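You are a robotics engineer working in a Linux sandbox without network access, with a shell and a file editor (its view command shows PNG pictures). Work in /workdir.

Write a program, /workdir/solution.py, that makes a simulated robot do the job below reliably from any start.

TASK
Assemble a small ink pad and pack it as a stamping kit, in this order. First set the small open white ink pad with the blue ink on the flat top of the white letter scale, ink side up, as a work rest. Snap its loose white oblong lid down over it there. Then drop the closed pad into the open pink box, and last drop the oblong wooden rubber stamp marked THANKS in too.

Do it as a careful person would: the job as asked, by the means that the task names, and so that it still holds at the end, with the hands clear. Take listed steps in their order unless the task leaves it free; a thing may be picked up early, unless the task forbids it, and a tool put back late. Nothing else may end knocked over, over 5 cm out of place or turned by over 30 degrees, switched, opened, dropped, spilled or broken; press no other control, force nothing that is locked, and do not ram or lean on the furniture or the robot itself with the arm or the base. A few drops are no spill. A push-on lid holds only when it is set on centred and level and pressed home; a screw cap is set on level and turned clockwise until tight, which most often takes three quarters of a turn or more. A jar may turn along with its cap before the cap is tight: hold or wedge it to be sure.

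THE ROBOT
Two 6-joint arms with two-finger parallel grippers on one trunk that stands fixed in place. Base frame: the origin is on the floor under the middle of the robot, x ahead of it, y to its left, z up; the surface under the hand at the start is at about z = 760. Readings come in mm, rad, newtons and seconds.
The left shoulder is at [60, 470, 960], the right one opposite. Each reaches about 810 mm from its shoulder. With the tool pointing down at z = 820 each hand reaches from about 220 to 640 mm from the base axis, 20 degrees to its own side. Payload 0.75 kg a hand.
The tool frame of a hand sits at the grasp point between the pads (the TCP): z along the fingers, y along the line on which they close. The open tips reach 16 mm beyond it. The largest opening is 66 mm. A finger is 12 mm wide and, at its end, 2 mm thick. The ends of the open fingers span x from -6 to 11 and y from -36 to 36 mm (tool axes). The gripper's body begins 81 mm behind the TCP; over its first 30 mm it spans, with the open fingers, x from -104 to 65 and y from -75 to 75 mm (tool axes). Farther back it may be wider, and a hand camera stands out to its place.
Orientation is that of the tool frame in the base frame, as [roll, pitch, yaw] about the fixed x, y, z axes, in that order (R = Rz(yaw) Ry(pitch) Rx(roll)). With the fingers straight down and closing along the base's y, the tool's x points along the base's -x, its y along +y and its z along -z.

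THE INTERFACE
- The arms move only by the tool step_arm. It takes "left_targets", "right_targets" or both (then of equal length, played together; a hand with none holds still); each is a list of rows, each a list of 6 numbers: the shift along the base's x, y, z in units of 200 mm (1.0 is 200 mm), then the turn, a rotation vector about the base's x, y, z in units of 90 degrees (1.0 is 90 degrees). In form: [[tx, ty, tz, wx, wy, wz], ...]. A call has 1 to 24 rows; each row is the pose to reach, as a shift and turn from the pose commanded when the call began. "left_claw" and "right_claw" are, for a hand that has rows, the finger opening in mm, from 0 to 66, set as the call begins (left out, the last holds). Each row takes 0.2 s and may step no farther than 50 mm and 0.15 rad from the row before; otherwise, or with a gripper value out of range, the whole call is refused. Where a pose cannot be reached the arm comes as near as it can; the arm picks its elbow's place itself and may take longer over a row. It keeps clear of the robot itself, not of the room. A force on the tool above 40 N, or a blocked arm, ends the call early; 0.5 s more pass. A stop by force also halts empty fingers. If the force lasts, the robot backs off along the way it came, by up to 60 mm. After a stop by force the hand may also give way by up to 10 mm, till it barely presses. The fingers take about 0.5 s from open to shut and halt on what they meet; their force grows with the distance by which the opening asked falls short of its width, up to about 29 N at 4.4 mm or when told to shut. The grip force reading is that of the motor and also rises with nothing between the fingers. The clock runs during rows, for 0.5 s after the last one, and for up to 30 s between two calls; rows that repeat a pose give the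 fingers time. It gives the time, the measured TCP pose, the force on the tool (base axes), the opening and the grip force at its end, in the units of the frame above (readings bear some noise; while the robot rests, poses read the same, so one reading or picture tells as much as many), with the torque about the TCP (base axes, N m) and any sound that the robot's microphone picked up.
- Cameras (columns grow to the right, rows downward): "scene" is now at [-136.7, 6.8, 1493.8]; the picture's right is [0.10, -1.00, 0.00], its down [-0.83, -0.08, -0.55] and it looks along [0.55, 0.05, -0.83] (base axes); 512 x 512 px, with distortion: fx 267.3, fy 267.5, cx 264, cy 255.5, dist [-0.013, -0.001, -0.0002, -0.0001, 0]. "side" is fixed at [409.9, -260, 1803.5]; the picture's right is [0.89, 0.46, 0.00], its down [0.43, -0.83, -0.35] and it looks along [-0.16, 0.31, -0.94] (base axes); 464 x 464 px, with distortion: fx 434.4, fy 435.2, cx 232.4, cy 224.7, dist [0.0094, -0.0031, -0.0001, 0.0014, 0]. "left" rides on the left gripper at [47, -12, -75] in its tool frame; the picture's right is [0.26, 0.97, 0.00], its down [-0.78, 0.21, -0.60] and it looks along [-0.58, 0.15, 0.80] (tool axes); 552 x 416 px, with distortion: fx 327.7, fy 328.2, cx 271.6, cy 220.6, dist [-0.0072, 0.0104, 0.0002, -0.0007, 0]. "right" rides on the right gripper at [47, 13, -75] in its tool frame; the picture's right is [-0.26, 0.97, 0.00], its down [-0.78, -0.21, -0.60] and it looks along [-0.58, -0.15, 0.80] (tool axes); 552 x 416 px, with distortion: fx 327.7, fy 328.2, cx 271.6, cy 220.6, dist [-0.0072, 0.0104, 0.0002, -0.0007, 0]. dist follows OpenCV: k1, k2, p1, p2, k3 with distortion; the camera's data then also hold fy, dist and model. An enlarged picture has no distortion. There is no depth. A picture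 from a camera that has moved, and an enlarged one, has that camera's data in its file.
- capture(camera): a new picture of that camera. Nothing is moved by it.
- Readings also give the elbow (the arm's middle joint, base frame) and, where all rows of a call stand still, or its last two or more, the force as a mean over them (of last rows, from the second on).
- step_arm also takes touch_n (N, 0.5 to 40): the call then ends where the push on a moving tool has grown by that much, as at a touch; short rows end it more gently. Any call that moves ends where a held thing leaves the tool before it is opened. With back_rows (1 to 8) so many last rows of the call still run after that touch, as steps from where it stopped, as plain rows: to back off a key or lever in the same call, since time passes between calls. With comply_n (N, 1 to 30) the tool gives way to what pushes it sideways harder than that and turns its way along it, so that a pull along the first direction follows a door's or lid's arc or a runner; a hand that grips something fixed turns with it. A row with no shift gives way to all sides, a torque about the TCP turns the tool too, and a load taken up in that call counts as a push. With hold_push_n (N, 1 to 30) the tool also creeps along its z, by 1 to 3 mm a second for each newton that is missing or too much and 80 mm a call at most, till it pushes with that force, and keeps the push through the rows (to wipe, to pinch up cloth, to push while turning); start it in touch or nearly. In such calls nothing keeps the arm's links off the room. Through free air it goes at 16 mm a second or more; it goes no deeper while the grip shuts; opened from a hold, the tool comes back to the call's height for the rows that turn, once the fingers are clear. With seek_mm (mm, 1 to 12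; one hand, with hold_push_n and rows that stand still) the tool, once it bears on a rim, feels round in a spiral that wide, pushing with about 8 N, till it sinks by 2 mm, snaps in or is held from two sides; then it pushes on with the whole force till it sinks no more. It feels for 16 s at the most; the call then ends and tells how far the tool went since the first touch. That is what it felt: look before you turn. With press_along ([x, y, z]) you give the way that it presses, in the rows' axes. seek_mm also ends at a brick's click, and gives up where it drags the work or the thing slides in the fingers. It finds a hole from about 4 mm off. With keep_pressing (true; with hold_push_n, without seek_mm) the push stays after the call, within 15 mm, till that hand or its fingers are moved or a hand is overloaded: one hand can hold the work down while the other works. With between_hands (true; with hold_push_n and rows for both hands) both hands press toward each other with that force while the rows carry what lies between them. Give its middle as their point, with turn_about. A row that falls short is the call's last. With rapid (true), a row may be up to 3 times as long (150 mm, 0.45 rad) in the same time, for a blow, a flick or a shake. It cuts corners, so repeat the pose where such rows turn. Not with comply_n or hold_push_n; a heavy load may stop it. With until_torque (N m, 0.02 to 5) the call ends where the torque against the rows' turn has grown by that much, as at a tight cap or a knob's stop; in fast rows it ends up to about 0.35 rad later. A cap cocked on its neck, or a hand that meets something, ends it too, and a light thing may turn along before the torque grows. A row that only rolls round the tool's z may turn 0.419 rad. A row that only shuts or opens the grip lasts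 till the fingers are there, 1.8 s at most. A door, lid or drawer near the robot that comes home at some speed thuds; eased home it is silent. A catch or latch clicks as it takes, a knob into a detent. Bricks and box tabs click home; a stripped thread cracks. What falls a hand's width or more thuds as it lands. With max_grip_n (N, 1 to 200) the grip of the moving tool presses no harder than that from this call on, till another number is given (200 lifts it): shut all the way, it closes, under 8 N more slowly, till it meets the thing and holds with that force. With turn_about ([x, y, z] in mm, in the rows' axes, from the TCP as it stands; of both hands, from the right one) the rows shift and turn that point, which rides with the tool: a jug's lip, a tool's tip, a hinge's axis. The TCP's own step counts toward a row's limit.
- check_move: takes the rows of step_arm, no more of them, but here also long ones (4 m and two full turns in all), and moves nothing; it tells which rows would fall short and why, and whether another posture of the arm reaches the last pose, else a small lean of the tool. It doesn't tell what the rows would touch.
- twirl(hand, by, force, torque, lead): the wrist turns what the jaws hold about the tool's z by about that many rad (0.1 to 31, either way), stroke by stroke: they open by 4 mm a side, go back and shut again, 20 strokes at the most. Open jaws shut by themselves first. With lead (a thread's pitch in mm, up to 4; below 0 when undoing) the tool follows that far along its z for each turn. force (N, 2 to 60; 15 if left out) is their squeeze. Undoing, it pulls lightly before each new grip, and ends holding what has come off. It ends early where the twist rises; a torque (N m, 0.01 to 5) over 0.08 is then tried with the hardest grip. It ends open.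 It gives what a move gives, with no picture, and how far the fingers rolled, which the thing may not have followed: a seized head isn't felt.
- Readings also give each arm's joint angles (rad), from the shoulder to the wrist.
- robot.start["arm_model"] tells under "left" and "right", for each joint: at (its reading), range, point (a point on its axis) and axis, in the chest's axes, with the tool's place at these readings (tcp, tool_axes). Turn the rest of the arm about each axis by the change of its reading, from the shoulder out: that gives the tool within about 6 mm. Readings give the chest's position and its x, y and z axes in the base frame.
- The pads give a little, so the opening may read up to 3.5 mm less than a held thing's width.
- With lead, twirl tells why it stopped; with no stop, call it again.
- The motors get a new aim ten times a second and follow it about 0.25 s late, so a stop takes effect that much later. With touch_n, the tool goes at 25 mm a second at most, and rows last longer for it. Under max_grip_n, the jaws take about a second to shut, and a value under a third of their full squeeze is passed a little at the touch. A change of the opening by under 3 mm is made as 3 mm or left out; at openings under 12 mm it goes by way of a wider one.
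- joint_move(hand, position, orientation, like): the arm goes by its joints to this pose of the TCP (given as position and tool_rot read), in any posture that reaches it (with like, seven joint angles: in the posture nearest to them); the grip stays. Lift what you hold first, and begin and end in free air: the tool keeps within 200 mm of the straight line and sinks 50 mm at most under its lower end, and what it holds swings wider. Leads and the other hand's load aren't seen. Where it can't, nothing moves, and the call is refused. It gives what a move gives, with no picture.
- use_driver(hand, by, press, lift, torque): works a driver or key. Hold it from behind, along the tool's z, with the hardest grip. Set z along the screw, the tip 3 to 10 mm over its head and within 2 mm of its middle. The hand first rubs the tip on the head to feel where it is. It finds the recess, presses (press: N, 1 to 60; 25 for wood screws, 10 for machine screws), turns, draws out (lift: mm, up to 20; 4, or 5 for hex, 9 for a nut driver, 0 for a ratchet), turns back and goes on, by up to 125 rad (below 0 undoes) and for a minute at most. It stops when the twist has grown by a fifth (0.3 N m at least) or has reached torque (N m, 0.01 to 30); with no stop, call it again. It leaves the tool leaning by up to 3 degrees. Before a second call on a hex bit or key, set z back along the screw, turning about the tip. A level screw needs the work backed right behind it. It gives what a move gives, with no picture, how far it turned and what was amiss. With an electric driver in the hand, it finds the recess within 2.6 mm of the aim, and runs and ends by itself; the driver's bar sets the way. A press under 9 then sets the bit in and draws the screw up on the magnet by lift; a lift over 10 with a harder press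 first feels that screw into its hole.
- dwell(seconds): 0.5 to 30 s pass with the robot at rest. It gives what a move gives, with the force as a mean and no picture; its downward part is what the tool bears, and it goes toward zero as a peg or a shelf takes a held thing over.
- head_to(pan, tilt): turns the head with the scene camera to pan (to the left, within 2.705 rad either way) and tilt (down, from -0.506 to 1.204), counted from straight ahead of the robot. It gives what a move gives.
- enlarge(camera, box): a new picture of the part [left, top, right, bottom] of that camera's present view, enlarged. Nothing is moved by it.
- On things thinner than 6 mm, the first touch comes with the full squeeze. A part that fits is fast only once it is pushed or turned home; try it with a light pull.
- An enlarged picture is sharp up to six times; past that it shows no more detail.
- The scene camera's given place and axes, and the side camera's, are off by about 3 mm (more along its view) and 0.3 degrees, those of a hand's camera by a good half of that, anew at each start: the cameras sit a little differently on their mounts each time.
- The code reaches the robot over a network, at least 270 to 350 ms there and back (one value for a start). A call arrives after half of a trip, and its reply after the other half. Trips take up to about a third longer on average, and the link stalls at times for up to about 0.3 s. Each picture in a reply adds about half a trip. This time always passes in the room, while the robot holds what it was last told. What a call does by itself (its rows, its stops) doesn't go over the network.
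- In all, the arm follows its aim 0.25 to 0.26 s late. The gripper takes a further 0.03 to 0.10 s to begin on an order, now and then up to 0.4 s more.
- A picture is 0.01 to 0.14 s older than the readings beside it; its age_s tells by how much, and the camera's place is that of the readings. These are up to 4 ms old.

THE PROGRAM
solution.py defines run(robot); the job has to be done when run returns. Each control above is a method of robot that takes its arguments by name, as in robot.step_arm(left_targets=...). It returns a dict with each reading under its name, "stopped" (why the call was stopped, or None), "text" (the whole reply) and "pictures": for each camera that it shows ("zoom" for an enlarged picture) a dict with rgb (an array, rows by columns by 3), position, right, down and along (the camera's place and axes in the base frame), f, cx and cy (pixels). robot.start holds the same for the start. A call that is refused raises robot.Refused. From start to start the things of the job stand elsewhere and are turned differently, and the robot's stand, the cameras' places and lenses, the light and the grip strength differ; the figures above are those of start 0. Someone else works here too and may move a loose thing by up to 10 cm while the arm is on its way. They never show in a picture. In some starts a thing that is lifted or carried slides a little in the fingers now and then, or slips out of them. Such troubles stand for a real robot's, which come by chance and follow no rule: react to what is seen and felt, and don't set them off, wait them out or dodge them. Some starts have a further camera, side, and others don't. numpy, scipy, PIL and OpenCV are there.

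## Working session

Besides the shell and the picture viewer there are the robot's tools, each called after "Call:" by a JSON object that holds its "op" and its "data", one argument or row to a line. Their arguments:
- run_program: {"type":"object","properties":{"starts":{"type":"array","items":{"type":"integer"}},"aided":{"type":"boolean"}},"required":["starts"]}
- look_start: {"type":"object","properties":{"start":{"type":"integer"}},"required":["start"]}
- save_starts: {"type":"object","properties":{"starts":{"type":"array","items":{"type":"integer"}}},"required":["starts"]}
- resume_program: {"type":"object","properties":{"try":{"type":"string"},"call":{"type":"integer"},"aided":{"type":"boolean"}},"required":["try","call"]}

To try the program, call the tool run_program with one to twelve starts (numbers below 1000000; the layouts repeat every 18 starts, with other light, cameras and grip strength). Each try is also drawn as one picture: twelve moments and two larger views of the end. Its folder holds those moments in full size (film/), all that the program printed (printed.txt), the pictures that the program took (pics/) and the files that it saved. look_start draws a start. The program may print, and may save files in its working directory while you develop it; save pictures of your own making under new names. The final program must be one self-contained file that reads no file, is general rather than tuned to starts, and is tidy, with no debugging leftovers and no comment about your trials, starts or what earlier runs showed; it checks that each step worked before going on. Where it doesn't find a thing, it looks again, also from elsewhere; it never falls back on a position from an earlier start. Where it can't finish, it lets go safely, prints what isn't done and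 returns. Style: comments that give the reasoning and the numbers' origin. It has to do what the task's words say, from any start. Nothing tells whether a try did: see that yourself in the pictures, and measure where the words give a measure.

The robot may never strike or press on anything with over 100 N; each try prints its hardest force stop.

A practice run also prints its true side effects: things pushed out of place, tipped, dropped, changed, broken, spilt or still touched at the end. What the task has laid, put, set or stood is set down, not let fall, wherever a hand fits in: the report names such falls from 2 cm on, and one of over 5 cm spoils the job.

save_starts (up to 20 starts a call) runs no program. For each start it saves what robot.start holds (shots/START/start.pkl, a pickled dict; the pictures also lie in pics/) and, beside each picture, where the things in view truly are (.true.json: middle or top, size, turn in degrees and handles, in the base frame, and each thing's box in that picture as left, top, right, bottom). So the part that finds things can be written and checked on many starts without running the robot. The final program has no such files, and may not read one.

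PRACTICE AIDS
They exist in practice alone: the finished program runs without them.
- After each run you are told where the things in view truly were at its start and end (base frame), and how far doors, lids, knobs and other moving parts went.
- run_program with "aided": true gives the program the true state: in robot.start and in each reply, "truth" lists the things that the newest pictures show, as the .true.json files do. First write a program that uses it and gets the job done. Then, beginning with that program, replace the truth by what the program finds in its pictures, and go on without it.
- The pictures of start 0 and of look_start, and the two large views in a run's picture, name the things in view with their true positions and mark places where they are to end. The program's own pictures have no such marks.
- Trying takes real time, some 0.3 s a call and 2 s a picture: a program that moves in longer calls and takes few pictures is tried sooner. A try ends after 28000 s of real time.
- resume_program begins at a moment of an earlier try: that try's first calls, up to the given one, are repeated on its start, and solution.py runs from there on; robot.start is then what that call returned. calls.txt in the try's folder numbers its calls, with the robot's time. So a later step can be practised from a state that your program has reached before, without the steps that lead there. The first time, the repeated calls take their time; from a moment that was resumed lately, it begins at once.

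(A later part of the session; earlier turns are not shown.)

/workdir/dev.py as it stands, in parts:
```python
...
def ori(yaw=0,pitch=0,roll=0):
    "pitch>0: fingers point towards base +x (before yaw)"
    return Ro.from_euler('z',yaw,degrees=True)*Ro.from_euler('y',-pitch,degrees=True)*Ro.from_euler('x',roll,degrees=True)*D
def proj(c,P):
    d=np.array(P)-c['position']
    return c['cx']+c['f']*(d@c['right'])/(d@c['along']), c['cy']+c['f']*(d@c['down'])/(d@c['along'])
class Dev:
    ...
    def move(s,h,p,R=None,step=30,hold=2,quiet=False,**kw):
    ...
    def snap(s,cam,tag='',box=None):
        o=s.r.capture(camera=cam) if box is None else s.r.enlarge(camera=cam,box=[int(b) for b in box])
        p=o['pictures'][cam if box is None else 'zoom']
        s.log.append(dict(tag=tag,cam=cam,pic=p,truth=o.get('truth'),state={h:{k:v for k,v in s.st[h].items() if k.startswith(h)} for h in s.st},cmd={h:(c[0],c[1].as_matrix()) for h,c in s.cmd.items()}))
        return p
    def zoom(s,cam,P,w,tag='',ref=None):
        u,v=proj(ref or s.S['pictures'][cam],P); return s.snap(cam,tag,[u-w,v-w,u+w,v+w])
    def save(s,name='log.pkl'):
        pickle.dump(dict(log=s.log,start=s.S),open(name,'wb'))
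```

Call:
{"op": "run_program", "data": {
  "starts": [0,1,2],
  "aided": true
}}

```text
start 0: the program ran to its end; ended at 131 s after 96 calls; force stops 0; side effects: none; picture: runs/005_start0/film.png
truly, at the start (base frame, mm): blue dye ink pad middle [345.0, 450.0, 767.0], turned -101.0 degrees; letter scale pan top [388.0, 170.0, 778.0], turned -90.0 degrees; gift box top [378.0, -95.0, 764.0], turned -136.0 degrees; wooden stamp middle [376.0, -282.0, 772.0], turned 102.0 degrees; gift box middle [378.0, -95.0, 808.0], turned -136.0 degrees; letter scale tare button middle [284.0, 115.0, 779.0], slid to -0.0 (shut 0.0, open 2.0); letter scale middle [370.0, 170.0, 769.0], turned -90.0 degrees; blue dye pad lid middle [460.0, 40.0, 766.0], turned -90.0 degrees
truly, at the end (base frame, mm): blue dye ink pad middle [345.0, 450.0, 767.0], turned -101.0 degrees; letter scale pan top [388.0, 170.0, 778.0], turned -90.0 degrees; gift box top [378.0, -95.0, 764.0], turned -136.0 degrees; wooden stamp middle [376.0, -282.0, 772.0], turned 102.0 degrees; letter scale middle [370.0, 170.0, 769.0], turned -90.0 degrees; peach card blank front middle [610.0, 465.0, 764.0], turned to 2.4 degrees (shut 0.0, open 178.0); peach card blank middle [610.0, 465.0, 760.0], turned -92.0 degrees; clear top plate middle [382.0, 672.0, 761.0], turned -92.0 degrees; letter scale tare button middle [284.0, 115.0, 779.0], slid to -0.0 (shut 0.0, open 2.0); gift box middle [378.0, -95.0, 808.0], turned -136.0 degrees; leaf folder flap middle [657.0, 239.0, 769.0], turned to -0.0 degrees (shut 0.0, open 178.0); leaf embossing folder middle [657.0, 239.0, 767.0], turned -59.0 degrees; leaf folder sleeve middle [684.0, 255.0, 768.0], turned -59.0 degrees;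 blue dye pad lid middle [460.0, 40.0, 766.0], turned -90.0 degrees; flower folder flap middle [689.0, 204.0, 774.0], turned to -0.0 degrees (shut 0.0, open 178.0); flower embossing folder middle [689.0, 204.0, 772.0], turned -68.0 degrees
truly, parts that move: letter scale tare button slides from 0 (shut) to 2 (open) mm: -0 at the start, -0 to -0 on the way, -0 at the end; leaf folder flap turns from 0 (shut) to 178 (open) degrees: -0 at the start, -0 to -0 on the way, -0 at the end; flower folder flap turns from 0 (shut) to 178 (open) degrees: -0 at the start, -0 to -0 on the way, -0 at the end; dragonfly greeting card front turns from 0 (shut) to 178 (open) degrees: -0 at the start, -0 to -0 on the way, -0 at the end; orange card flap turns from 0 (shut) to 178 (open) degrees: -0 at the start, -0 to -0 on the way, -0 at the end; peach card blank front turns from 0 (shut) to 178 (open) degrees: 2.4 at the start, 2.4 to 2.4 on the way, 2.4 at the end; top paper chest drawer slides from 0 (shut) to 495 (open) mm: 0 at the start, 0 to 0 on the way, 0 at the end
CMD left [388 170 860] [3.142 0.    3.142] -> [384.8, 170.5, 864.2] [-3.133, 0.005, 3.141] F [1.7, -1.1, 5.3] w 66.1 0.0 
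jm [385.0, 172.2, 855.2] [3.135, -0.007, 3.14]
CMD left [440  90 900] [3.142 0.    3.142] -> [438.2, 92.5, 892.7] [3.131, -0.012, -3.138] F [-15.1, 16.0, -1.7] w 66.1 0.1 
jm [438.3, 92.3, 892.8] [3.131, -0.012, -3.138]
CMD left [380 400 860] [3.142 0.    3.142] -> [376.1, 399.2, 851.5] [3.135, -0.035, 3.141] F [12.5, -3.5, -3.7] w 66.1 0.0 
jm [376.1, 399.7, 851.5] [3.135, -0.035, 3.141]

start 1: the program ran to its end; ended at 119 s after 96 calls; force stops 0; side effects: none; picture: runs/005_start1/film.png
truly, at the start (base frame, mm): blue dye ink pad middle [436.0, 397.0, 767.0], turned -45.0 degrees; letter scale pan top [388.0, 170.0, 778.0], turned -90.0 degrees; gift box top [420.0, -128.0, 764.0], turned 177.0 degrees; wooden stamp middle [471.0, -322.0, 772.0], turned 165.0 degrees; letter scale middle [370.0, 170.0, 769.0], turned -90.0 degrees; letter scale tare button middle [284.0, 115.0, 779.0], slid to -0.0 (shut 0.0, open 2.0); gift box middle [420.0, -128.0, 808.0], turned 177.0 degrees; blue dye pad lid middle [460.0, 40.0, 766.0], turned -90.0 degrees; leaf folder flap middle [657.0, 239.0, 769.0], turned to -0.0 degrees (shut 0.0, open 178.0); leaf embossing folder middle [657.0, 239.0, 767.0], turned -59.0 degrees; flower folder flap middle [689.0, 204.0, 774.0], turned to -0.0 degrees (shut 0.0, open 178.0); flower embossing folder middle [689.0, 204.0, 772.0], turned -68.0 degrees; leaf folder sleeve middle [684.0, 255.0, 768.0], turned -59.0 degrees; peach card blank front middle [610.0, 465.0, 764.0], turned to 2.4 degrees (shut 0.0, open 178.0); peach card blank middle [610.0, 465.0, 760.0], turned -92.0 degrees
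truly, at the end (base frame, mm): blue dye ink pad middle [436.0, 397.0, 767.0], turned -45.0 degrees; letter scale pan top [388.0, 170.0, 778.0], turned -90.0 degrees; gift box top [420.0, -128.0, 764.0], turned 177.0 degrees; wooden stamp middle [471.0, -322.0, 772.0], turned 165.0 degrees; letter scale middle [370.0, 170.0, 769.0], turned -90.0 degrees; peach card blank front middle [610.0, 465.0, 764.0], turned to 2.4 degrees (shut 0.0, open 178.0); peach card blank middle [610.0, 465.0, 760.0], turned -92.0 degrees; clear top plate middle [382.0, 672.0, 761.0], turned -92.0 degrees; letter scale tare button middle [284.0, 115.0, 779.0], slid to -0.0 (shut 0.0, open 2.0); leaf folder flap middle [657.0, 239.0, 769.0], turned to -0.0 degrees (shut 0.0, open 178.0); gift box middle [420.0, -128.0, 808.0], turned 177.0 degrees; leaf embossing folder middle [657.0, 239.0, 767.0], turned -59.0 degrees; leaf folder sleeve middle [684.0, 255.0, 768.0], turned -59.0 degrees; blue dye pad lid middle [460.0, 40.0, 766.0], turned -90.0 degrees; flower folder flap middle [689.0, 204.0, 774.0], turned to -0.0 degrees (shut 0.0, open 178.0); flower embossing folder middle [689.0, 204.0, 772.0], turned -68.0 degrees
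truly, parts that move: letter scale tare button slides from 0 (shut) to 2 (open) mm: -0 at the start, -0 to -0 on the way, -0 at the end; leaf folder flap turns from 0 (shut) to 178 (open) degrees: -0 at the start, -0 to -0 on the way, -0 at the end; flower folder flap turns from 0 (shut) to 178 (open) degrees: -0 at the start, -0 to -0 on the way, -0 at the end; peach card blank front turns from 0 (shut) to 178 (open) degrees: 2.4 at the start, 2.4 to 2.4 on the way, 2.4 at the end; dragonfly greeting card front turns from 0 (shut) to 178 (open) degrees: -0 at the start, -0 to -0 on the way, -0 at the end; orange card flap turns from 0 (shut) to 178 (open) degrees: -0 at the start, -0 to -0 on the way, -0 at the end; top paper chest drawer slides from 0 (shut) to 495 (open) mm: 0 at the start, 0 to 0 on the way, 0 at the end
CMD left [388 170 860] [3.142 0.    3.142] -> [387.8, 171.5, 862.6] [-3.136, 0.007, 3.138] F [-5.9, 5.9, 4.2] w 66.0 0.0 
jm [385.4, 173.5, 855.2] [3.129, -0.012, 3.138]
CMD left [440  90 900] [3.142 0.    3.142] -> [437.2, 91.2, 893.0] [3.13, -0.013, -3.14] F [-8.7, 9.4, 0.4] w 66.0 0.0 
jm [437.4, 91.2, 892.9] [3.13, -0.013, -3.14]
CMD left [380 400 860] [3.142 0.    3.142] -> [376.2, 399.0, 850.6] [3.135, -0.035, -3.14] F [15.4, -3.9, -3.7] w 66.0 0.0 
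jm [376.8, 399.7, 850.3] [3.135, -0.033, 3.141]

start 2: the program ran to its end; ended at 125 s after 96 calls; force stops 0; side effects: none; picture: runs/005_start2/film.png
truly, at the start (base frame, mm): blue dye ink pad middle [271.0, 340.0, 767.0], turned 51.0 degrees; letter scale pan top [388.0, 170.0, 778.0], turned -90.0 degrees; gift box top [407.0, -111.0, 764.0], turned 93.0 degrees; wooden stamp middle [316.0, -297.0, 772.0], turned -44.0 degrees; letter scale middle [370.0, 170.0, 769.0], turned -90.0 degrees; letter scale tare button middle [284.0, 115.0, 779.0], slid to -0.0 (shut 0.0, open 2.0); gift box middle [407.0, -111.0, 808.0], turned 93.0 degrees; blue dye pad lid middle [460.0, 40.0, 766.0], turned -90.0 degrees; leaf folder flap middle [657.0, 239.0, 769.0], turned to -0.0 degrees (shut 0.0, open 178.0); leaf embossing folder middle [657.0, 239.0, 767.0], turned -59.0 degrees; flower folder flap middle [689.0, 204.0, 774.0], turned to -0.0 degrees (shut 0.0, open 178.0); flower embossing folder middle [689.0, 204.0, 772.0], turned -68.0 degrees; leaf folder sleeve middle [684.0, 255.0, 768.0], turned -59.0 degrees
truly, at the end (base frame, mm): blue dye ink pad middle [271.0, 340.0, 767.0], turned 51.0 degrees; letter scale pan top [388.0, 170.0, 778.0], turned -90.0 degrees; gift box top [407.0, -111.0, 764.0], turned 93.0 degrees; wooden stamp middle [316.0, -297.0, 772.0], turned -44.0 degrees; letter scale middle [370.0, 170.0, 769.0], turned -90.0 degrees; peach card blank front middle [610.0, 465.0, 764.0], turned to 2.4 degrees (shut 0.0, open 178.0); peach card blank middle [610.0, 465.0, 760.0], turned -92.0 degrees; clear top plate middle [382.0, 672.0, 761.0], turned -92.0 degrees; letter scale tare button middle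 [284.0, 115.0, 779.0], slid to -0.0 (shut 0.0, open 2.0); leaf folder flap middle [657.0, 239.0, 769.0], turned to -0.0 degrees (shut 0.0, open 178.0); leaf embossing folder middle [657.0, 239.0, 767.0], turned -59.0 degrees; gift box middle [407.0, -111.0, 808.0], turned 93.0 degrees; leaf folder sleeve middle [684.0, 255.0, 768.0], turned -59.0 degrees; blue dye pad lid middle [460.0, 40.0, 766.0], turned -90.0 degrees; flower folder flap middle [689.0, 204.0, 774.0], turned to -0.0 degrees (shut 0.0, open 178.0); flower embossing folder middle [689.0, 204.0, 772.0], turned -68.0 degrees
truly, parts that move: letter scale tare button slides from 0 (shut) to 2 (open) mm: -0 at the start, -0 to -0 on the way, -0 at the end; leaf folder flap turns from 0 (shut) to 178 (open) degrees: -0 at the start, -0 to -0 on the way, -0 at the end; flower folder flap turns from 0 (shut) to 178 (open) degrees: -0 at the start, -0 to -0 on the way, -0 at the end; dragonfly greeting card front turns from 0 (shut) to 178 (open) degrees: -0 at the start, -0 to -0 on the way, -0 at the end; orange card flap turns from 0 (shut) to 178 (open) degrees: -0 at the start, -0 to -0 on the way, -0 at the end; peach card blank front turns from 0 (shut) to 178 (open) degrees: 2.4 at the start, 2.4 to 2.4 on the way, 2.4 at the end; top paper chest drawer slides from 0 (shut) to 495 (open) mm: 0 at the start, 0 to 0 on the way, 0 at the end
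CMD left [388 170 860] [3.142 0.    3.142] -> [388.0, 169.6, 865.1] [-3.135, 0.009, -3.138] F [3.6, -2.2, 6.1] w 66.0 0.1 
jm [386.4, 171.2, 857.0] [3.135, -0.007, -3.138]
CMD left [440  90 900] [3.142 0.    3.142] -> [439.5, 91.2, 892.6] [3.128, -0.018, -3.138] F [-18.0, 17.4, -1.7] w 66.0 0.1 
jm [439.6, 91.1, 892.3] [3.128, -0.016, -3.138]
CMD left [380 400 860] [3.142 0.    3.142] -> [375.0, 397.0, 849.5] [3.135, -0.035, 3.138] F [12.9, -3.9, -3.3] w 66.0 0.1 
jm [375.5, 399.8, 849.6] [3.135, -0.035, 3.138]
```

```bash
cd /workdir; python3 - <<'E'
import pickle,numpy as np
np.set_printoptions(linewidth=220,suppress=True)
for s in (0,1,2):
    o=pickle.load(open(f'runs/005_start{s}/h.pkl','rb'))
    E=np.array([1000*(e[2]-e[1]) for e in o]).reshape(3,30,6); Q=np.array([1000*e[2] for e in o]).reshape(3,30,6); F=np.array([e[3] for e in o]).reshape(3,30,3)
    if s==0:
        for i in range(30): print((Q[0,i]-Q[0,6]).round(0),E[0,i].round(0),F[0,i].round(0))
    for k in range(3): print(s,k,'mid',((E[k,12]+E[k,26])/2).round(0),'half',((E[k,12]-E[k,26])/2).round(0))
E
```

```text
[ 30.  25. -50.  56.  56.  51.] [-4.  4. 12. -0. -5. -6.] [-11.  11.   0.]
[ 31.  25. -50.  47.  56.  49.] [ 3. 14.  2.  2.  5.  2.] [-2.  0.  1.]
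[ 23.  25. -44.  38.  48.  37.] [ 1. 24. -2.  3.  7.  0.] [ 6. -8.  1.]
[ 18.  25. -28.  28.  31.  31.] [ 2. 34.  4.  3. -1.  4.] [ 11. -10.  -3.]
[ 10.  19. -20.  20.  23.  16.] [-0. 38.  2.  4.  2. -1.] [ 13. -12.  -4.]
[  5.  10. -11.   8.  12.  10.] [ 1. 40.  1.  3.  1.  3.] [ 10. -11.  -4.]
[0. 0. 0. 0. 0. 0.] [ 2. 39.  2.  4. -1.  3.] [ 12. -11.  -4.]
[ -3. -10.   8. -18.  -4.  -2.] [ 5. 39.  0. -4.  4. 11.] [ 12. -12.  -3.]
[-13. -19.  17. -19. -14. -22.] [ 1. 40. -0.  5.  5.  1.] [ 13. -13.  -3.]
[-18. -32.  32. -33. -29. -31.] [ 2. 38.  4.  1. -0.  2.] [ 13. -11.  -3.]
[-22. -36.  33. -47. -31. -33.] [ 4. 43. -5. -3.  8. 10.] [ 12. -11.  -3.]
[-30. -51.  47. -54. -45. -48.] [ 2. 39. -0.  0.  4.  5.] [ 12. -12.  -3.]
[-39. -59.  55. -60. -52. -66.] [-1. 40. -3.  4.  7. -3.] [ 13. -11.  -3.]
[-35. -59.  54. -56. -49. -57.] [-3. 30.  7. -2.  0. -4.] [-0.  2. -5.]
[-29. -60.  50. -43. -42. -48.] [-3. 19. 13.  1. -3. -5.] [-6.  5. -4.]
[-21. -59.  39. -38. -30. -36.] [-1. 10. 11. -3. -1. -4.] [-9.  8. -1.]
[-15. -53.  30. -28. -21. -23.] [-1.  6. 12. -4. -2. -1.] [-10.  11.   0.]
[ -8. -47.  23. -23. -16. -13.] [-0.  3. 15. -9. -7.  0.] [-11.  10.   0.]
[ -3. -34.  10. -10.  -5.  -7.] [-1.  5. 12. -6. -6. -4.] [-10.  10.   1.]
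[  1. -29.   5.  -5.   1.   2.] [-0.  5. 13. -6. -6. -0.] [-10.  11.   1.]
[  3. -22.  -4.   1.  10.   6.] [-1.  7.  8. -5. -1. -1.] [-10.  11.  -0.]
[  7. -17.  -8.   5.  15.  14.] [-0.  7. 10. -6. -1.  2.] [-12.  10.   0.]
[  9. -16.  -9.  16.  15.  16.] [-2.  4. 13.  1. -6. -1.] [-10.  10.   1.]
[ 10. -14. -11.  13.  16.  18.] [-1.  3. 13. -5. -7. -1.] [-10.  10.  -1.]
[ 12. -11. -16.  19.  22.  19.] [-1.  4. 10. -1. -3. -2.] [-11.  10.   1.]
[ 12.  -9. -17.  20.  24.  19.] [-2.  4. 11. -2. -4. -4.] [-7.  8.  1.]
[ 13.  -4. -21.  23.  27.  23.] [-2.  7.  9. -1. -2. -2.] [-10.  10.  -0.]
[ 15.  -3. -24.  23.  29.  26.] [-1.  6.  9. -3. -3. -1.] [-9.  9.  0.]
[ 16.  -2. -25.  23.  29.  26.] [-0.  7.  8. -3. -2. -1.] [-8.  9.  1.]
[ 16.  -2. -25.  23.  29.  26.] [-0.  7.  7. -3. -2. -1.] [-7.  7.  1.]
0 0 mid [-2. 24.  3.  2.  2. -2.] half [ 0. 16. -6.  2.  4. -1.]
0 1 mid [ 1. 27.  5. -1.  0.  1.] half [ 0. 19. -4.  5.  1.  4.]
0 2 mid [ 1. 15.  4. -1.  1.  0.] half [ 4. 13. -6.  1.  4.  5.]
1 0 mid [-0. 23.  5.  1.  1.  0.] half [-0. 17. -5.  7.  3.  0.]
1 1 mid [-0. 29.  5.  1. -4. -3.] half [ 1. 21. -5.  4.  4.  1.]
1 2 mid [ 0. 13.  8.  1. -2.  1.] half [ 1. 17. -7.  1.  4.  3.]
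2 0 mid [ 1. 21.  3. -2.  3. -2.] half [ 2. 15. -4.  4.  1.  3.]
2 1 mid [ 1. 25. 10. -1. -2.  3.] half [ 4. 20. -2. -1.  1.  2.]
2 2 mid [ 2. 17.  4. -2.  2.  5.] half [ 4. 14. -7.  1.  1.  7.]
```

```bash
cd /workdir
cat > solution.py <<'E'
import sys; sys.path.insert(0,'/workdir')
from dev import *
def run(robot):
    d=Dev(robot); S=robot.start
    T={t['name']:t for t in S['truth'] if 'centre' in t}
    d.move('right',[280,-420,1050],ori(),quiet=True)
    d.move('left',[280,420,1050],ori(),quiet=True)
    robot.head_to(pan=0,tilt=0.95)
    c=d.snap('scene','wide')
    for y in (-330,0,330): d.zoom('scene',(400,y,770),c['f']*0.3,'tile',c)
    for n,k in [('blue dye ink pad','pad'),('blue dye pad lid','lid'),('wooden stamp','stamp'),('gift box','box'),('letter scale','scale')]:
        d.zoom('scene',T[n]['centre'],43,k,c)
    def hover(h,n,k,zs,off=20):
        t=T[n]; yaw=t['yaw']+(0 if k=='stamp' else 90); ref=-20 if h=='left' else 20; yaw=(yaw-ref+90)%180-90+ref
        R=ori(yaw); p=np.array(t['centre'])+off*R.apply([1,0,0])
        for z in zs:
            d.move(h,[p[0],p[1],z],R,quiet=True); w=d.snap(h,'h'+k)
        u,v=proj(w,t['centre']); u=np.clip(u,150,400); v=max(v,113)
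        d.snap(h,'z'+k,[u-150,v-113,u+150,v+113])
        d.move(h,[p[0],p[1],960],R,quiet=True)
    hover('left','blue dye ink pad','pad',[900,820])
    d.move('left',[370,170,900],ori(),quiet=True); d.snap('left','hscale')
    hover('left','blue dye pad lid','lid',[900],30)
    d.move('left',[280,420,1050],ori(),quiet=True)
    hover('right','wooden stamp','stamp',[920,880])
    b=T['gift box']['centre']; d.move('right',[b[0]-20,b[1],940],ori(),quiet=True); d.snap('right','hbox'); d.zoom('scene',b,43,'box2',c)
    d.save()
E
```

```text
(no output)
```

Call:
{"op": "run_program", "data": {
  "starts": [18,19,20,21,22,27,30,31,32],
  "aided": true
}}

```text
start 18: the program ran to its end; ended at 49 s after 34 calls; force stops 0; side effects: none; picture: runs/006_start18/film.png
truly, at the start (base frame, mm): blue dye ink pad middle [345.0, 450.0, 767.0], turned -101.0 degrees; letter scale pan top [388.0, 170.0, 778.0], turned -90.0 degrees; gift box top [378.0, -95.0, 764.0], turned -136.0 degrees; wooden stamp middle [376.0, -282.0, 772.0], turned 102.0 degrees; gift box middle [378.0, -95.0, 808.0], turned -136.0 degrees; letter scale middle [370.0, 170.0, 769.0], turned -90.0 degrees; letter scale tare button middle [284.0, 115.0, 779.0], slid to -0.0 (shut 0.0, open 2.0); blue dye pad lid middle [460.0, 40.0, 766.0], turned -90.0 degrees; leaf folder flap middle [657.0, 239.0, 769.0], turned to -0.0 degrees (shut 0.0, open 178.0); pink dye pad lid middle [589.0, -207.0, 778.0], turned -66.0 degrees; leaf embossing folder middle [657.0, 239.0, 767.0], turned -59.0 degrees; pink dye ink pad middle [589.0, -207.0, 773.0], turned -66.0 degrees; orange card flap middle [635.0, -75.0, 768.0], turned to -0.0 degrees (shut 0.0, open 178.0)
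truly, at the end (base frame, mm): blue dye ink pad middle [345.0, 450.0, 767.0], turned -101.0 degrees; letter scale pan top [388.0, 170.0, 778.0], turned -90.0 degrees; gift box top [378.0, -95.0, 764.0], turned -136.0 degrees; wooden stamp middle [376.0, -282.0, 772.0], turned 102.0 degrees; gift box middle [378.0, -95.0, 808.0], turned -136.0 degrees; blue dye pad lid middle [460.0, 40.0, 766.0], turned -90.0 degrees; letter scale tare button middle [284.0, 115.0, 779.0], slid to -0.0 (shut 0.0, open 2.0); pink dye pad lid middle [589.0, -207.0, 778.0], turned -66.0 degrees; pink dye ink pad middle [589.0, -207.0, 773.0], turned -66.0 degrees; letter scale middle [370.0, 170.0, 769.0], turned -90.0 degrees; orange card flap middle [635.0, -75.0, 768.0], turned to -0.0 degrees (shut 0.0, open 178.0); coral dye pad lid middle [606.0, -244.0, 778.0], turned -66.0 degrees; coral dye ink pad middle [606.0, -244.0, 773.0], turned -66.0 degrees; yellow blending tool middle [560.0, -355.0, 796.0], turned -90.0 degrees; orange greeting card middle [677.0, -88.0, 767.0], turned -111.0 degrees; glass craft mat middle [695.0, -3.0, 763.0], turned -90.0 degrees
truly, parts that move: letter scale tare button slides from 0 (shut) to 2 (open) mm: -0 at the start, -0 to -0 on the way, -0 at the end; leaf folder flap turns from 0 (shut) to 178 (open) degrees: -0 at the start, -0 to -0 on the way, -0 at the end; orange card flap turns from 0 (shut) to 178 (open) degrees: -0 at the start, -0 to -0 on the way, -0 at the end; peach card blank front turns from 0 (shut) to 178 (open) degrees: 2.4 at the start, 2.4 to 2.4 on the way, 2.4 at the end; top paper chest drawer slides from 0 (shut) to 495 (open) mm: 0 at the start, 0 to 0 on the way, 0 at the end; second paper chest drawer slides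 from 0 (shut) to 495 (open) mm: 0 at the start, 0 to 0 on the way, 0 at the end; flower folder flap turns from 0 (shut) to 178 (open) degrees: -0 at the start, -0 to -0 on the way, -0 at the end; dragonfly greeting card front turns from 0 (shut) to 178 (open) degrees: -0 at the start, -0 to -0 on the way, -0 at the end

start 19: the program ran to its end; ended at 47 s after 34 calls; force stops 0; side effects: none; picture: runs/006_start19/film.png
truly, at the start (base frame, mm): blue dye ink pad middle [436.0, 397.0, 767.0], turned -45.0 degrees; letter scale pan top [388.0, 170.0, 778.0], turned -90.0 degrees; gift box top [420.0, -128.0, 764.0], turned 177.0 degrees; wooden stamp middle [471.0, -322.0, 772.0], turned 165.0 degrees; letter scale tare button middle [284.0, 115.0, 779.0], slid to -0.0 (shut 0.0, open 2.0); letter scale middle [370.0, 170.0, 769.0], turned -90.0 degrees; gift box middle [420.0, -128.0, 808.0], turned 177.0 degrees; blue dye pad lid middle [460.0, 40.0, 766.0], turned -90.0 degrees
truly, at the end (base frame, mm): blue dye ink pad middle [436.0, 397.0, 767.0], turned -45.0 degrees; letter scale pan top [388.0, 170.0, 778.0], turned -90.0 degrees; gift box top [420.0, -128.0, 764.0], turned 177.0 degrees; wooden stamp middle [471.0, -322.0, 772.0], turned 165.0 degrees; gift box middle [420.0, -128.0, 808.0], turned 177.0 degrees; blue dye pad lid middle [460.0, 40.0, 766.0], turned -90.0 degrees; pink dye pad lid middle [589.0, -207.0, 778.0], turned -66.0 degrees; pink dye ink pad middle [589.0, -207.0, 773.0], turned -66.0 degrees; coral dye pad lid middle [606.0, -244.0, 778.0], turned -66.0 degrees; coral dye ink pad middle [606.0, -244.0, 773.0], turned -66.0 degrees; orange card flap middle [635.0, -75.0, 768.0], turned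 to -0.0 degrees (shut 0.0, open 178.0); yellow blending tool middle [560.0, -355.0, 796.0], turned -90.0 degrees; letter scale tare button middle [284.0, 115.0, 779.0], slid to -0.0 (shut 0.0, open 2.0); orange greeting card middle [677.0, -88.0, 767.0], turned -111.0 degrees; letter scale middle [370.0, 170.0, 769.0], turned -90.0 degrees; yellow pigment pad lid middle [719.0, -218.0, 815.0], turned -119.0 degrees
truly, parts that move: letter scale tare button slides from 0 (shut) to 2 (open) mm: -0 at the start, -0 to -0 on the way, -0 at the end; peach card blank front turns from 0 (shut) to 178 (open) degrees: 2.4 at the start, 2.4 to 2.4 on the way, 2.4 at the end; leaf folder flap turns from 0 (shut) to 178 (open) degrees: -0 at the start, -0 to -0 on the way, -0 at the end; flower folder flap turns from 0 (shut) to 178 (open) degrees: -0 at the start, -0 to -0 on the way, -0 at the end; top paper chest drawer slides from 0 (shut) to 495 (open) mm: 0 at the start, 0 to 0 on the way, 0 at the end; dragonfly greeting card front turns from 0 (shut) to 178 (open) degrees: -0 at the start, -0 to -0 on the way, -0 at the end; orange card flap turns from 0 (shut) to 178 (open) degrees: -0 at the start, -0 to -0 on the way, -0 at the end

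start 20: the program ran to its end; ended at 46 s after 34 calls; force stops 0; side effects: none; picture: runs/006_start20/film.png
truly, at the start (base frame, mm): blue dye ink pad middle [271.0, 340.0, 767.0], turned 51.0 degrees; letter scale pan top [388.0, 170.0, 778.0], turned -90.0 degrees; gift box top [407.0, -111.0, 764.0], turned 93.0 degrees; wooden stamp middle [316.0, -297.0, 772.0], turned -44.0 degrees; gift box middle [407.0, -111.0, 808.0], turned 93.0 degrees; blue dye pad lid middle [460.0, 40.0, 766.0], turned -90.0 degrees; letter scale tare button middle [284.0, 115.0, 779.0], slid to -0.0 (shut 0.0, open 2.0); letter scale middle [370.0, 170.0, 769.0], turned -90.0 degrees; pink dye pad lid middle [589.0, -207.0, 778.0], turned -66.0 degrees; pink dye ink pad middle [589.0, -207.0, 773.0], turned -66.0 degrees; coral dye pad lid middle [606.0, -244.0, 778.0], turned -66.0 degrees; orange card flap middle [635.0, -75.0, 768.0], turned to -0.0 degrees (shut 0.0, open 178.0); coral dye ink pad middle [606.0, -244.0, 773.0], turned -66.0 degrees; yellow blending tool middle [560.0, -355.0, 796.0], turned -90.0 degrees; orange greeting card middle [677.0, -88.0, 767.0], turned -111.0 degrees
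truly, at the end (base frame, mm): blue dye ink pad middle [271.0, 340.0, 767.0], turned 51.0 degrees; letter scale pan top [388.0, 170.0, 778.0], turned -90.0 degrees; gift box top [407.0, -111.0, 764.0], turned 93.0 degrees; wooden stamp middle [316.0, -297.0, 772.0], turned -44.0 degrees; gift box middle [407.0, -111.0, 808.0], turned 93.0 degrees; blue dye pad lid middle [460.0, 40.0, 766.0], turned -90.0 degrees; pink dye pad lid middle [589.0, -207.0, 778.0], turned -66.0 degrees; pink dye ink pad middle [589.0, -207.0, 773.0], turned -66.0 degrees; letter scale tare button middle [284.0, 115.0, 779.0], slid to -0.0 (shut 0.0, open 2.0); orange card flap middle [635.0, -75.0, 768.0], turned to -0.0 degrees (shut 0.0, open 178.0); coral dye pad lid middle [606.0, -244.0, 778.0], turned -66.0 degrees; coral dye ink pad middle [606.0, -244.0, 773.0], turned -66.0 degrees; letter scale middle [370.0, 170.0, 769.0], turned -90.0 degrees; yellow blending tool middle [560.0, -355.0, 796.0], turned -90.0 degrees; orange greeting card middle [677.0, -88.0, 767.0], turned -111.0 degrees; glass craft mat middle [695.0, -3.0, 763.0], turned -90.0 degrees
truly, parts that move: letter scale tare button slides from 0 (shut) to 2 (open) mm: -0 at the start, -0 to -0 on the way, -0 at the end; orange card flap turns from 0 (shut) to 178 (open) degrees: -0 at the start, -0 to -0 on the way, -0 at the end; peach card blank front turns from 0 (shut) to 178 (open) degrees: 2.4 at the start, 2.4 to 2.4 on the way, 2.4 at the end; leaf folder flap turns from 0 (shut) to 178 (open) degrees: -0 at the start, -0 to -0 on the way, -0 at the end; flower folder flap turns from 0 (shut) to 178 (open) degrees: -0 at the start, -0 to -0 on the way, -0 at the end; dragonfly greeting card front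 turns from 0 (shut) to 178 (open) degrees: -0 at the start, -0 to -0 on the way, -0 at the end

start 21: the program ran to its end; ended at 45 s after 34 calls; force stops 0; side effects: none; picture: runs/006_start21/film.png
truly, at the start (base frame, mm): blue dye ink pad middle [352.0, 318.0, 767.0], turned 19.0 degrees; letter scale pan top [438.0, 170.0, 778.0], turned -90.0 degrees; gift box top [446.0, -120.0, 764.0], turned 85.0 degrees; wooden stamp middle [377.0, -333.0, 772.0], turned -110.0 degrees; letter scale tare button middle [334.0, 115.0, 779.0], slid to -0.0 (shut 0.0, open 2.0); gift box middle [446.0, -120.0, 808.0], turned 85.0 degrees; letter scale middle [420.0, 170.0, 769.0], turned -90.0 degrees; blue dye pad lid middle [510.0, 40.0, 766.0], turned -90.0 degrees; pink dye pad lid middle [639.0, -207.0, 778.0], turned -66.0 degrees; pink dye ink pad middle [639.0, -207.0, 773.0], turned -66.0 degrees; coral dye pad lid middle [656.0, -244.0, 778.0], turned -66.0 degrees; yellow blending tool middle [610.0, -355.0, 796.0], turned -90.0 degrees; coral dye ink pad middle [656.0, -244.0, 773.0], turned -66.0 degrees
truly, at the end (base frame, mm): blue dye ink pad middle [352.0, 318.0, 767.0], turned 19.0 degrees; letter scale pan top [438.0, 170.0, 778.0], turned -90.0 degrees; gift box top [446.0, -120.0, 764.0], turned 85.0 degrees; wooden stamp middle [377.0, -333.0, 772.0], turned -110.0 degrees; gift box middle [446.0, -120.0, 808.0], turned 85.0 degrees; blue dye pad lid middle [510.0, 40.0, 766.0], turned -90.0 degrees; pink dye pad lid middle [639.0, -207.0, 778.0], turned -66.0 degrees; pink dye ink pad middle [639.0, -207.0, 773.0], turned -66.0 degrees; coral dye pad lid middle [656.0, -244.0, 778.0], turned -66.0 degrees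; coral dye ink pad middle [656.0, -244.0, 773.0], turned -66.0 degrees; orange card flap middle [685.0, -75.0, 768.0], turned to -0.0 degrees (shut 0.0, open 178.0); letter scale middle [420.0, 170.0, 769.0], turned -90.0 degrees; yellow blending tool middle [610.0, -355.0, 796.0], turned -90.0 degrees; orange greeting card middle [727.0, -88.0, 767.0], turned -111.0 degrees; clear top plate middle [432.0, 672.0, 761.0], turned -92.0 degrees; pink blending tool middle [680.0, -355.0, 796.0], turned -90.0 degrees
truly, parts that move: letter scale tare button slides from 0 (shut) to 2 (open) mm: -0 at the start, -0 to -0 on the way, -0 at the end; peach card blank front turns from 0 (shut) to 178 (open) degrees: 2.4 at the start, 2.4 to 2.4 on the way, 2.4 at the end; leaf folder flap turns from 0 (shut) to 178 (open) degrees: -0 at the start, -0 to -0 on the way, -0 at the end; flower folder flap turns from 0 (shut) to 178 (open) degrees: -0 at the start, -0 to -0 on the way, -0 at the end; dragonfly greeting card front turns from 0 (shut) to 178 (open) degrees: -0 at the start, -0 to -0 on the way, -0 at the end; orange card flap turns from 0 (shut) to 178 (open) degrees: -0 at the start, -0 to -0 on the way, -0 at the end

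start 22: the program ran to its end; ended at 47 s after 34 calls; force stops 0; side effects: none; picture: runs/006_start22/film.png
truly, at the start (base frame, mm): blue dye ink pad middle [426.0, 312.0, 767.0], turned -49.0 degrees; letter scale pan top [388.0, 120.0, 778.0], turned -90.0 degrees; gift box top [420.0, -216.0, 764.0], turned 75.0 degrees; wooden stamp middle [445.0, -427.0, 772.0], turned 87.0 degrees; letter scale tare button middle [284.0, 65.0, 779.0], slid to -0.0 (shut 0.0, open 2.0); letter scale middle [370.0, 120.0, 769.0], turned -90.0 degrees; gift box middle [420.0, -216.0, 808.0], turned 75.0 degrees; blue dye pad lid middle [460.0, -10.0, 766.0], turned -90.0 degrees; pink dye pad lid middle [589.0, -257.0, 778.0], turned -66.0 degrees; pink dye ink pad middle [589.0, -257.0, 773.0], turned -66.0 degrees; coral dye pad lid middle [606.0, -294.0, 778.0], turned -66.0 degrees; coral dye ink pad middle [606.0, -294.0, 773.0], turned -66.0 degrees; orange card flap middle [635.0, -125.0, 768.0], turned to -0.0 degrees (shut 0.0, open 178.0); leaf folder flap middle [657.0, 189.0, 769.0], turned to -0.0 degrees (shut 0.0, open 178.0); leaf embossing folder middle [657.0, 189.0, 767.0], turned -59.0 degrees; yellow blending tool middle [560.0, -405.0, 796.0], turned -90.0 degrees
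truly, at the end (base frame, mm): blue dye ink pad middle [426.0, 312.0, 767.0], turned -49.0 degrees; letter scale pan top [388.0, 120.0, 778.0], turned -90.0 degrees; gift box top [420.0, -216.0, 764.0], turned 75.0 degrees; wooden stamp middle [445.0, -427.0, 772.0], turned 87.0 degrees; gift box middle [420.0, -216.0, 808.0], turned 75.0 degrees; pink dye pad lid middle [589.0, -257.0, 778.0], turned -66.0 degrees; pink dye ink pad middle [589.0, -257.0, 773.0], turned -66.0 degrees; coral dye pad lid middle [606.0, -294.0, 778.0], turned -66.0 degrees; coral dye ink pad middle [606.0, -294.0, 773.0], turned -66.0 degrees; blue dye pad lid middle [460.0, -10.0, 766.0], turned -90.0 degrees; yellow blending tool middle [560.0, -405.0, 796.0], turned -90.0 degrees; orange card flap middle [635.0, -125.0, 768.0], turned to -0.0 degrees (shut 0.0, open 178.0); clear top plate middle [382.0, 622.0, 761.0], turned -92.0 degrees; pink blending tool middle [630.0, -405.0, 796.0], turned -90.0 degrees; orange greeting card middle [677.0, -138.0, 767.0], turned -111.0 degrees; yellow pigment pad lid middle [720.0, -268.0, 815.0], turned -119.0 degrees
truly, parts that move: letter scale tare button slides from 0 (shut) to 2 (open) mm: -0 at the start, -0 to -0 on the way, -0 at the end; orange card flap turns from 0 (shut) to 178 (open) degrees: -0 at the start, -0 to -0 on the way, -0 at the end; leaf folder flap turns from 0 (shut) to 178 (open) degrees: -0 at the start, -0 to -0 on the way, -0 at the end; flower folder flap turns from 0 (shut) to 178 (open) degrees: -0 at the start, -0 to -0 on the way, -0 at the end; peach card blank front turns from 0 (shut) to 178 (open) degrees: 2.4 at the start, 2.4 to 2.4 on the way, 2.4 at the end; dragonfly greeting card front turns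 from 0 (shut) to 178 (open) degrees: -0 at the start, -0 to -0 on the way, -0 at the end; punch lever turns from 0 (shut) to 15 (open) degrees: -0 at the start, -0 to -0 on the way, -0 at the end

start 27: the program ran to its end; ended at 47 s after 34 calls; force stops 0; side effects: none; picture: runs/006_start27/film.png
truly, at the start (base frame, mm): blue dye ink pad middle [438.0, 296.0, 767.0], turned 80.0 degrees; letter scale pan top [388.0, 170.0, 778.0], turned -90.0 degrees; gift box top [336.0, -76.0, 764.0], turned 173.0 degrees; wooden stamp middle [383.0, -307.0, 772.0], turned -98.0 degrees; gift box middle [336.0, -76.0, 808.0], turned 173.0 degrees; letter scale tare button middle [284.0, 115.0, 779.0], slid to -0.0 (shut 0.0, open 2.0); letter scale middle [370.0, 170.0, 769.0], turned -90.0 degrees; blue dye pad lid middle [460.0, 40.0, 766.0], turned -90.0 degrees; pink dye pad lid middle [589.0, -207.0, 778.0], turned -66.0 degrees; pink dye ink pad middle [589.0, -207.0, 773.0], turned -66.0 degrees; orange card flap middle [635.0, -75.0, 768.0], turned to -0.0 degrees (shut 0.0, open 178.0); coral dye pad lid middle [606.0, -244.0, 778.0], turned -66.0 degrees; coral dye ink pad middle [606.0, -244.0, 773.0], turned -66.0 degrees; yellow blending tool middle [560.0, -355.0, 796.0], turned -90.0 degrees; orange greeting card middle [677.0, -88.0, 767.0], turned -111.0 degrees; leaf folder flap middle [657.0, 239.0, 769.0], turned to -0.0 degrees (shut 0.0, open 178.0)
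truly, at the end (base frame, mm): blue dye ink pad middle [438.0, 296.0, 767.0], turned 80.0 degrees; letter scale pan top [388.0, 170.0, 778.0], turned -90.0 degrees; gift box top [336.0, -76.0, 764.0], turned 173.0 degrees; wooden stamp middle [383.0, -307.0, 772.0], turned -98.0 degrees; gift box middle [336.0, -76.0, 808.0], turned 173.0 degrees; blue dye pad lid middle [460.0, 40.0, 766.0], turned -90.0 degrees; letter scale middle [370.0, 170.0, 769.0], turned -90.0 degrees; pink dye pad lid middle [589.0, -207.0, 778.0], turned -66.0 degrees; pink dye ink pad middle [589.0, -207.0, 773.0], turned -66.0 degrees; orange card flap middle [635.0, -75.0, 768.0], turned to -0.0 degrees (shut 0.0, open 178.0); coral dye pad lid middle [606.0, -244.0, 778.0], turned -66.0 degrees; coral dye ink pad middle [606.0, -244.0, 773.0], turned -66.0 degrees; yellow blending tool middle [560.0, -355.0, 796.0], turned -90.0 degrees; clear top plate middle [382.0, 672.0, 761.0], turned -92.0 degrees; orange greeting card middle [677.0, -88.0, 767.0], turned -111.0 degrees; glass craft mat middle [695.0, -3.0, 763.0], turned -90.0 degrees
truly, parts that move: letter scale tare button slides from 0 (shut) to 2 (open) mm: -0 at the start, -0 to -0 on the way, -0 at the end; orange card flap turns from 0 (shut) to 178 (open) degrees: -0 at the start, -0 to -0 on the way, -0 at the end; leaf folder flap turns from 0 (shut) to 178 (open) degrees: -0 at the start, -0 to -0 on the way, -0 at the end; peach card blank front turns from 0 (shut) to 178 (open) degrees: 2.4 at the start, 2.4 to 2.4 on the way, 2.4 at the end; flower folder flap turns from 0 (shut) to 178 (open) degrees: -0 at the start, -0 to -0 on the way, -0 at the end; dragonfly greeting card front turns from 0 (shut) to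 178 (open) degrees: -0 at the start, -0 to -0 on the way, -0 at the end

start 30: the program ran to its end; ended at 46 s after 34 calls; force stops 0; side effects: none; picture: runs/006_start30/film.png
truly, at the start (base frame, mm): blue dye ink pad middle [356.0, 300.0, 767.0], turned 64.0 degrees; letter scale pan top [388.0, 120.0, 778.0], turned -90.0 degrees; gift box top [414.0, -174.0, 764.0], turned -156.0 degrees; wooden stamp middle [359.0, -415.0, 772.0], turned 163.0 degrees; letter scale tare button middle [284.0, 65.0, 779.0], slid to -0.0 (shut 0.0, open 2.0); gift box middle [414.0, -174.0, 808.0], turned -156.0 degrees; letter scale middle [370.0, 120.0, 769.0], turned -90.0 degrees; blue dye pad lid middle [460.0, -10.0, 766.0], turned -90.0 degrees
truly, at the end (base frame, mm): blue dye ink pad middle [356.0, 300.0, 767.0], turned 64.0 degrees; letter scale pan top [388.0, 120.0, 778.0], turned -90.0 degrees; gift box top [414.0, -174.0, 764.0], turned -156.0 degrees; wooden stamp middle [359.0, -415.0, 772.0], turned 163.0 degrees; gift box middle [414.0, -174.0, 808.0], turned -156.0 degrees; blue dye pad lid middle [460.0, -10.0, 766.0], turned -90.0 degrees; pink dye pad lid middle [589.0, -257.0, 778.0], turned -66.0 degrees; pink dye ink pad middle [589.0, -257.0, 773.0], turned -66.0 degrees; coral dye pad lid middle [606.0, -294.0, 778.0], turned -66.0 degrees; coral dye ink pad middle [606.0, -294.0, 773.0], turned -66.0 degrees; orange card flap middle [635.0, -125.0, 768.0], turned to -0.0 degrees (shut 0.0, open 178.0); clear top plate middle [382.0, 622.0, 761.0], turned -92.0 degrees; yellow blending tool middle [560.0, -405.0, 796.0], turned -90.0 degrees; orange greeting card middle [677.0, -138.0, 767.0], turned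 -111.0 degrees; letter scale middle [370.0, 120.0, 769.0], turned -90.0 degrees; pink blending tool middle [630.0, -405.0, 796.0], turned -90.0 degrees
truly, parts that move: letter scale tare button slides from 0 (shut) to 2 (open) mm: -0 at the start, -0 to -0 on the way, -0 at the end; peach card blank front turns from 0 (shut) to 178 (open) degrees: 2.4 at the start, 2.4 to 2.4 on the way, 2.4 at the end; leaf folder flap turns from 0 (shut) to 178 (open) degrees: -0 at the start, -0 to -0 on the way, -0 at the end; flower folder flap turns from 0 (shut) to 178 (open) degrees: -0 at the start, -0 to -0 on the way, -0 at the end; orange card flap turns from 0 (shut) to 178 (open) degrees: -0 at the start, -0 to -0 on the way, -0 at the end; dragonfly greeting card front turns from 0 (shut) to 178 (open) degrees: -0 at the start, -0 to -0 on the way, -0 at the end

start 31: the program ran to its end; ended at 45 s after 34 calls; force stops 0; side effects: none; picture: runs/006_start31/film.png
truly, at the start (base frame, mm): blue dye ink pad middle [374.0, 312.0, 767.0], turned 108.0 degrees; letter scale pan top [388.0, 170.0, 778.0], turned -90.0 degrees; gift box top [321.0, -65.0, 764.0], turned 161.0 degrees; wooden stamp middle [474.0, -232.0, 772.0], turned 163.0 degrees; gift box middle [321.0, -65.0, 808.0], turned 161.0 degrees; letter scale middle [370.0, 170.0, 769.0], turned -90.0 degrees; letter scale tare button middle [284.0, 115.0, 779.0], slid to -0.0 (shut 0.0, open 2.0); blue dye pad lid middle [460.0, 40.0, 766.0], turned -90.0 degrees; leaf folder flap middle [657.0, 239.0, 769.0], turned to -0.0 degrees (shut 0.0, open 178.0); leaf embossing folder middle [657.0, 239.0, 767.0], turned -59.0 degrees; flower folder flap middle [689.0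, 204.0, 774.0], turned to -0.0 degrees (shut 0.0, open 178.0); flower embossing folder middle [689.0, 204.0, 772.0], turned -68.0 degrees; pink dye pad lid middle [589.0, -207.0, 778.0], turned -66.0 degrees; leaf folder sleeve middle [684.0, 255.0, 768.0], turned -59.0 degrees; pink dye ink pad middle [589.0, -207.0, 773.0], turned -66.0 degrees
truly, at the end (base frame, mm): blue dye ink pad middle [374.0, 312.0, 767.0], turned 108.0 degrees; letter scale pan top [388.0, 170.0, 778.0], turned -90.0 degrees; gift box top [321.0, -65.0, 764.0], turned 161.0 degrees; wooden stamp middle [474.0, -232.0, 772.0], turned 163.0 degrees; gift box middle [321.0, -65.0, 808.0], turned 161.0 degrees; letter scale tare button middle [284.0, 115.0, 779.0], slid to -0.0 (shut 0.0, open 2.0); blue dye pad lid middle [460.0, 40.0, 766.0], turned -90.0 degrees; letter scale middle [370.0, 170.0, 769.0], turned -90.0 degrees; pink dye pad lid middle [589.0, -207.0, 778.0], turned -66.0 degrees; pink dye ink pad middle [589.0, -207.0, 773.0], turned -66.0 degrees; orange card flap middle [635.0, -75.0, 768.0], turned to -0.0 degrees (shut 0.0, open 178.0); coral dye pad lid middle [606.0, -244.0, 778.0], turned -66.0 degrees; coral dye ink pad middle [606.0, -244.0, 773.0], turned -66.0 degrees; clear top plate middle [382.0, 672.0, 761.0], turned -92.0 degrees; yellow blending tool middle [560.0, -355.0, 796.0], turned -90.0 degrees; orange greeting card middle [677.0, -88.0, 767.0], turned -111.0 degrees
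truly, parts that move: letter scale tare button slides from 0 (shut) to 2 (open) mm: -0 at the start, -0 to -0 on the way, -0 at the end; leaf folder flap turns from 0 (shut) to 178 (open) degrees: -0 at the start, -0 to -0 on the way, -0 at the end; flower folder flap turns from 0 (shut) to 178 (open) degrees: -0 at the start, -0 to -0 on the way, -0 at the end; peach card blank front turns from 0 (shut) to 178 (open) degrees: 2.4 at the start, 2.4 to 2.4 on the way, 2.4 at the end; dragonfly greeting card front turns from 0 (shut) to 178 (open) degrees: -0 at the start, -0 to -0 on the way, -0 at the end; orange card flap turns from 0 (shut) to 178 (open) degrees: -0 at the start, -0 to -0 on the way, -0 at the end

start 32: the program ran to its end; ended at 47 s after 34 calls; force stops 0; side effects: none; picture: runs/006_start32/film.png
truly, at the start (base frame, mm): blue dye ink pad middle [462.0, 321.0, 767.0], turned 15.0 degrees; letter scale pan top [438.0, 170.0, 778.0], turned -90.0 degrees; gift box top [347.0, -18.0, 764.0], turned -15.0 degrees; wooden stamp middle [489.0, -312.0, 772.0], turned 43.0 degrees; gift box middle [347.0, -18.0, 808.0], turned -15.0 degrees; letter scale tare button middle [334.0, 115.0, 779.0], slid to -0.0 (shut 0.0, open 2.0); letter scale middle [420.0, 170.0, 769.0], turned -90.0 degrees; blue dye pad lid middle [510.0, 40.0, 766.0], turned -90.0 degrees; pink dye pad lid middle [639.0, -207.0, 778.0], turned -66.0 degrees; pink dye ink pad middle [639.0, -207.0, 773.0], turned -66.0 degrees; yellow blending tool middle [610.0, -355.0, 796.0], turned -90.0 degrees; coral dye pad lid middle [656.0, -244.0, 778.0], turned -66.0 degrees; coral dye ink pad middle [656.0, -244.0, 773.0], turned -66.0 degrees
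truly, at the end (base frame, mm): blue dye ink pad middle [462.0, 321.0, 767.0], turned 15.0 degrees; letter scale pan top [438.0, 170.0, 778.0], turned -90.0 degrees; gift box top [347.0, -18.0, 764.0], turned -15.0 degrees; wooden stamp middle [489.0, -312.0, 772.0], turned 43.0 degrees; gift box middle [347.0, -18.0, 808.0], turned -15.0 degrees; letter scale tare button middle [334.0, 115.0, 779.0], slid to -0.0 (shut 0.0, open 2.0); blue dye pad lid middle [510.0, 40.0, 766.0], turned -90.0 degrees; letter scale middle [420.0, 170.0, 769.0], turned -90.0 degrees; clear top plate middle [432.0, 672.0, 761.0], turned -92.0 degrees; pink dye pad lid middle [639.0, -207.0, 778.0], turned -66.0 degrees; pink dye ink pad middle [639.0, -207.0, 773.0], turned -66.0 degrees; orange card flap middle [685.0, -75.0, 768.0], turned to -0.0 degrees (shut 0.0, open 178.0); coral dye pad lid middle [656.0, -244.0, 778.0], turned -66.0 degrees; coral dye ink pad middle [656.0, -244.0, 773.0], turned -66.0 degrees; orange greeting card middle [727.0, -88.0, 767.0], turned -111.0 degrees
truly, parts that move: letter scale tare button slides from 0 (shut) to 2 (open) mm: -0 at the start, -0 to -0 on the way, -0 at the end; peach card blank front turns from 0 (shut) to 178 (open) degrees: 2.4 at the start, 2.4 to 2.4 on the way, 2.4 at the end; leaf folder flap turns from 0 (shut) to 178 (open) degrees: -0 at the start, -0 to -0 on the way, -0 at the end; flower folder flap turns from 0 (shut) to 178 (open) degrees: -0 at the start, -0 to -0 on the way, -0 at the end; dragonfly greeting card front turns from 0 (shut) to 178 (open) degrees: -0 at the start, -0 to -0 on the way, -0 at the end; orange card flap turns from 0 (shut) to 178 (open) degrees: -0 at the start, -0 to -0 on the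 way, -0 at the end
```

```bash
cd /workdir
cat > ds.py <<'E'
import pickle,numpy as np,cv2
from ba import camR,project
STARTS=[18,19,20,21,22,27,30,31,32]
NAMES={'pad':'blue dye ink pad','lid':'blue dye pad lid','stamp':'wooden stamp','box':'gift box','scale':'letter scale'}
def load(s):
    L=pickle.load(open(f'runs/006_start{s}/log.pkl','rb')); T={t['name']:t for t in L['start']['truth'] if 'centre' in t}
    return L,{k:T[n] for k,n in NAMES.items()}
def pics(L,tag): return [e['pic'] for e in L['log'] if e['tag']==tag]
def grid(ims,cols):
    h=max(i.shape[0] for i in ims);w=max(i.shape[1] for i in ims); W=np.zeros((h*((len(ims)+cols-1)//cols),w*cols,3),np.uint8)
    for k,i in enumerate(ims): W[k//cols*h:k//cols*h+i.shape[0],k%cols*w:k%cols*w+i.shape[1]]=i
    return W
def save(W,n='pics/a.png'): cv2.imwrite(n,W[...,::-1])
E
python3 - <<'E'
from ds import *
ims=[]
for s in (19,22,31):
    L,T=load(s); ims+=[pics(L,t)[-1]['rgb'] for t in('zpad','zlid','zstamp')]
save(grid(ims,3))
E
```

```text
(no output)
```

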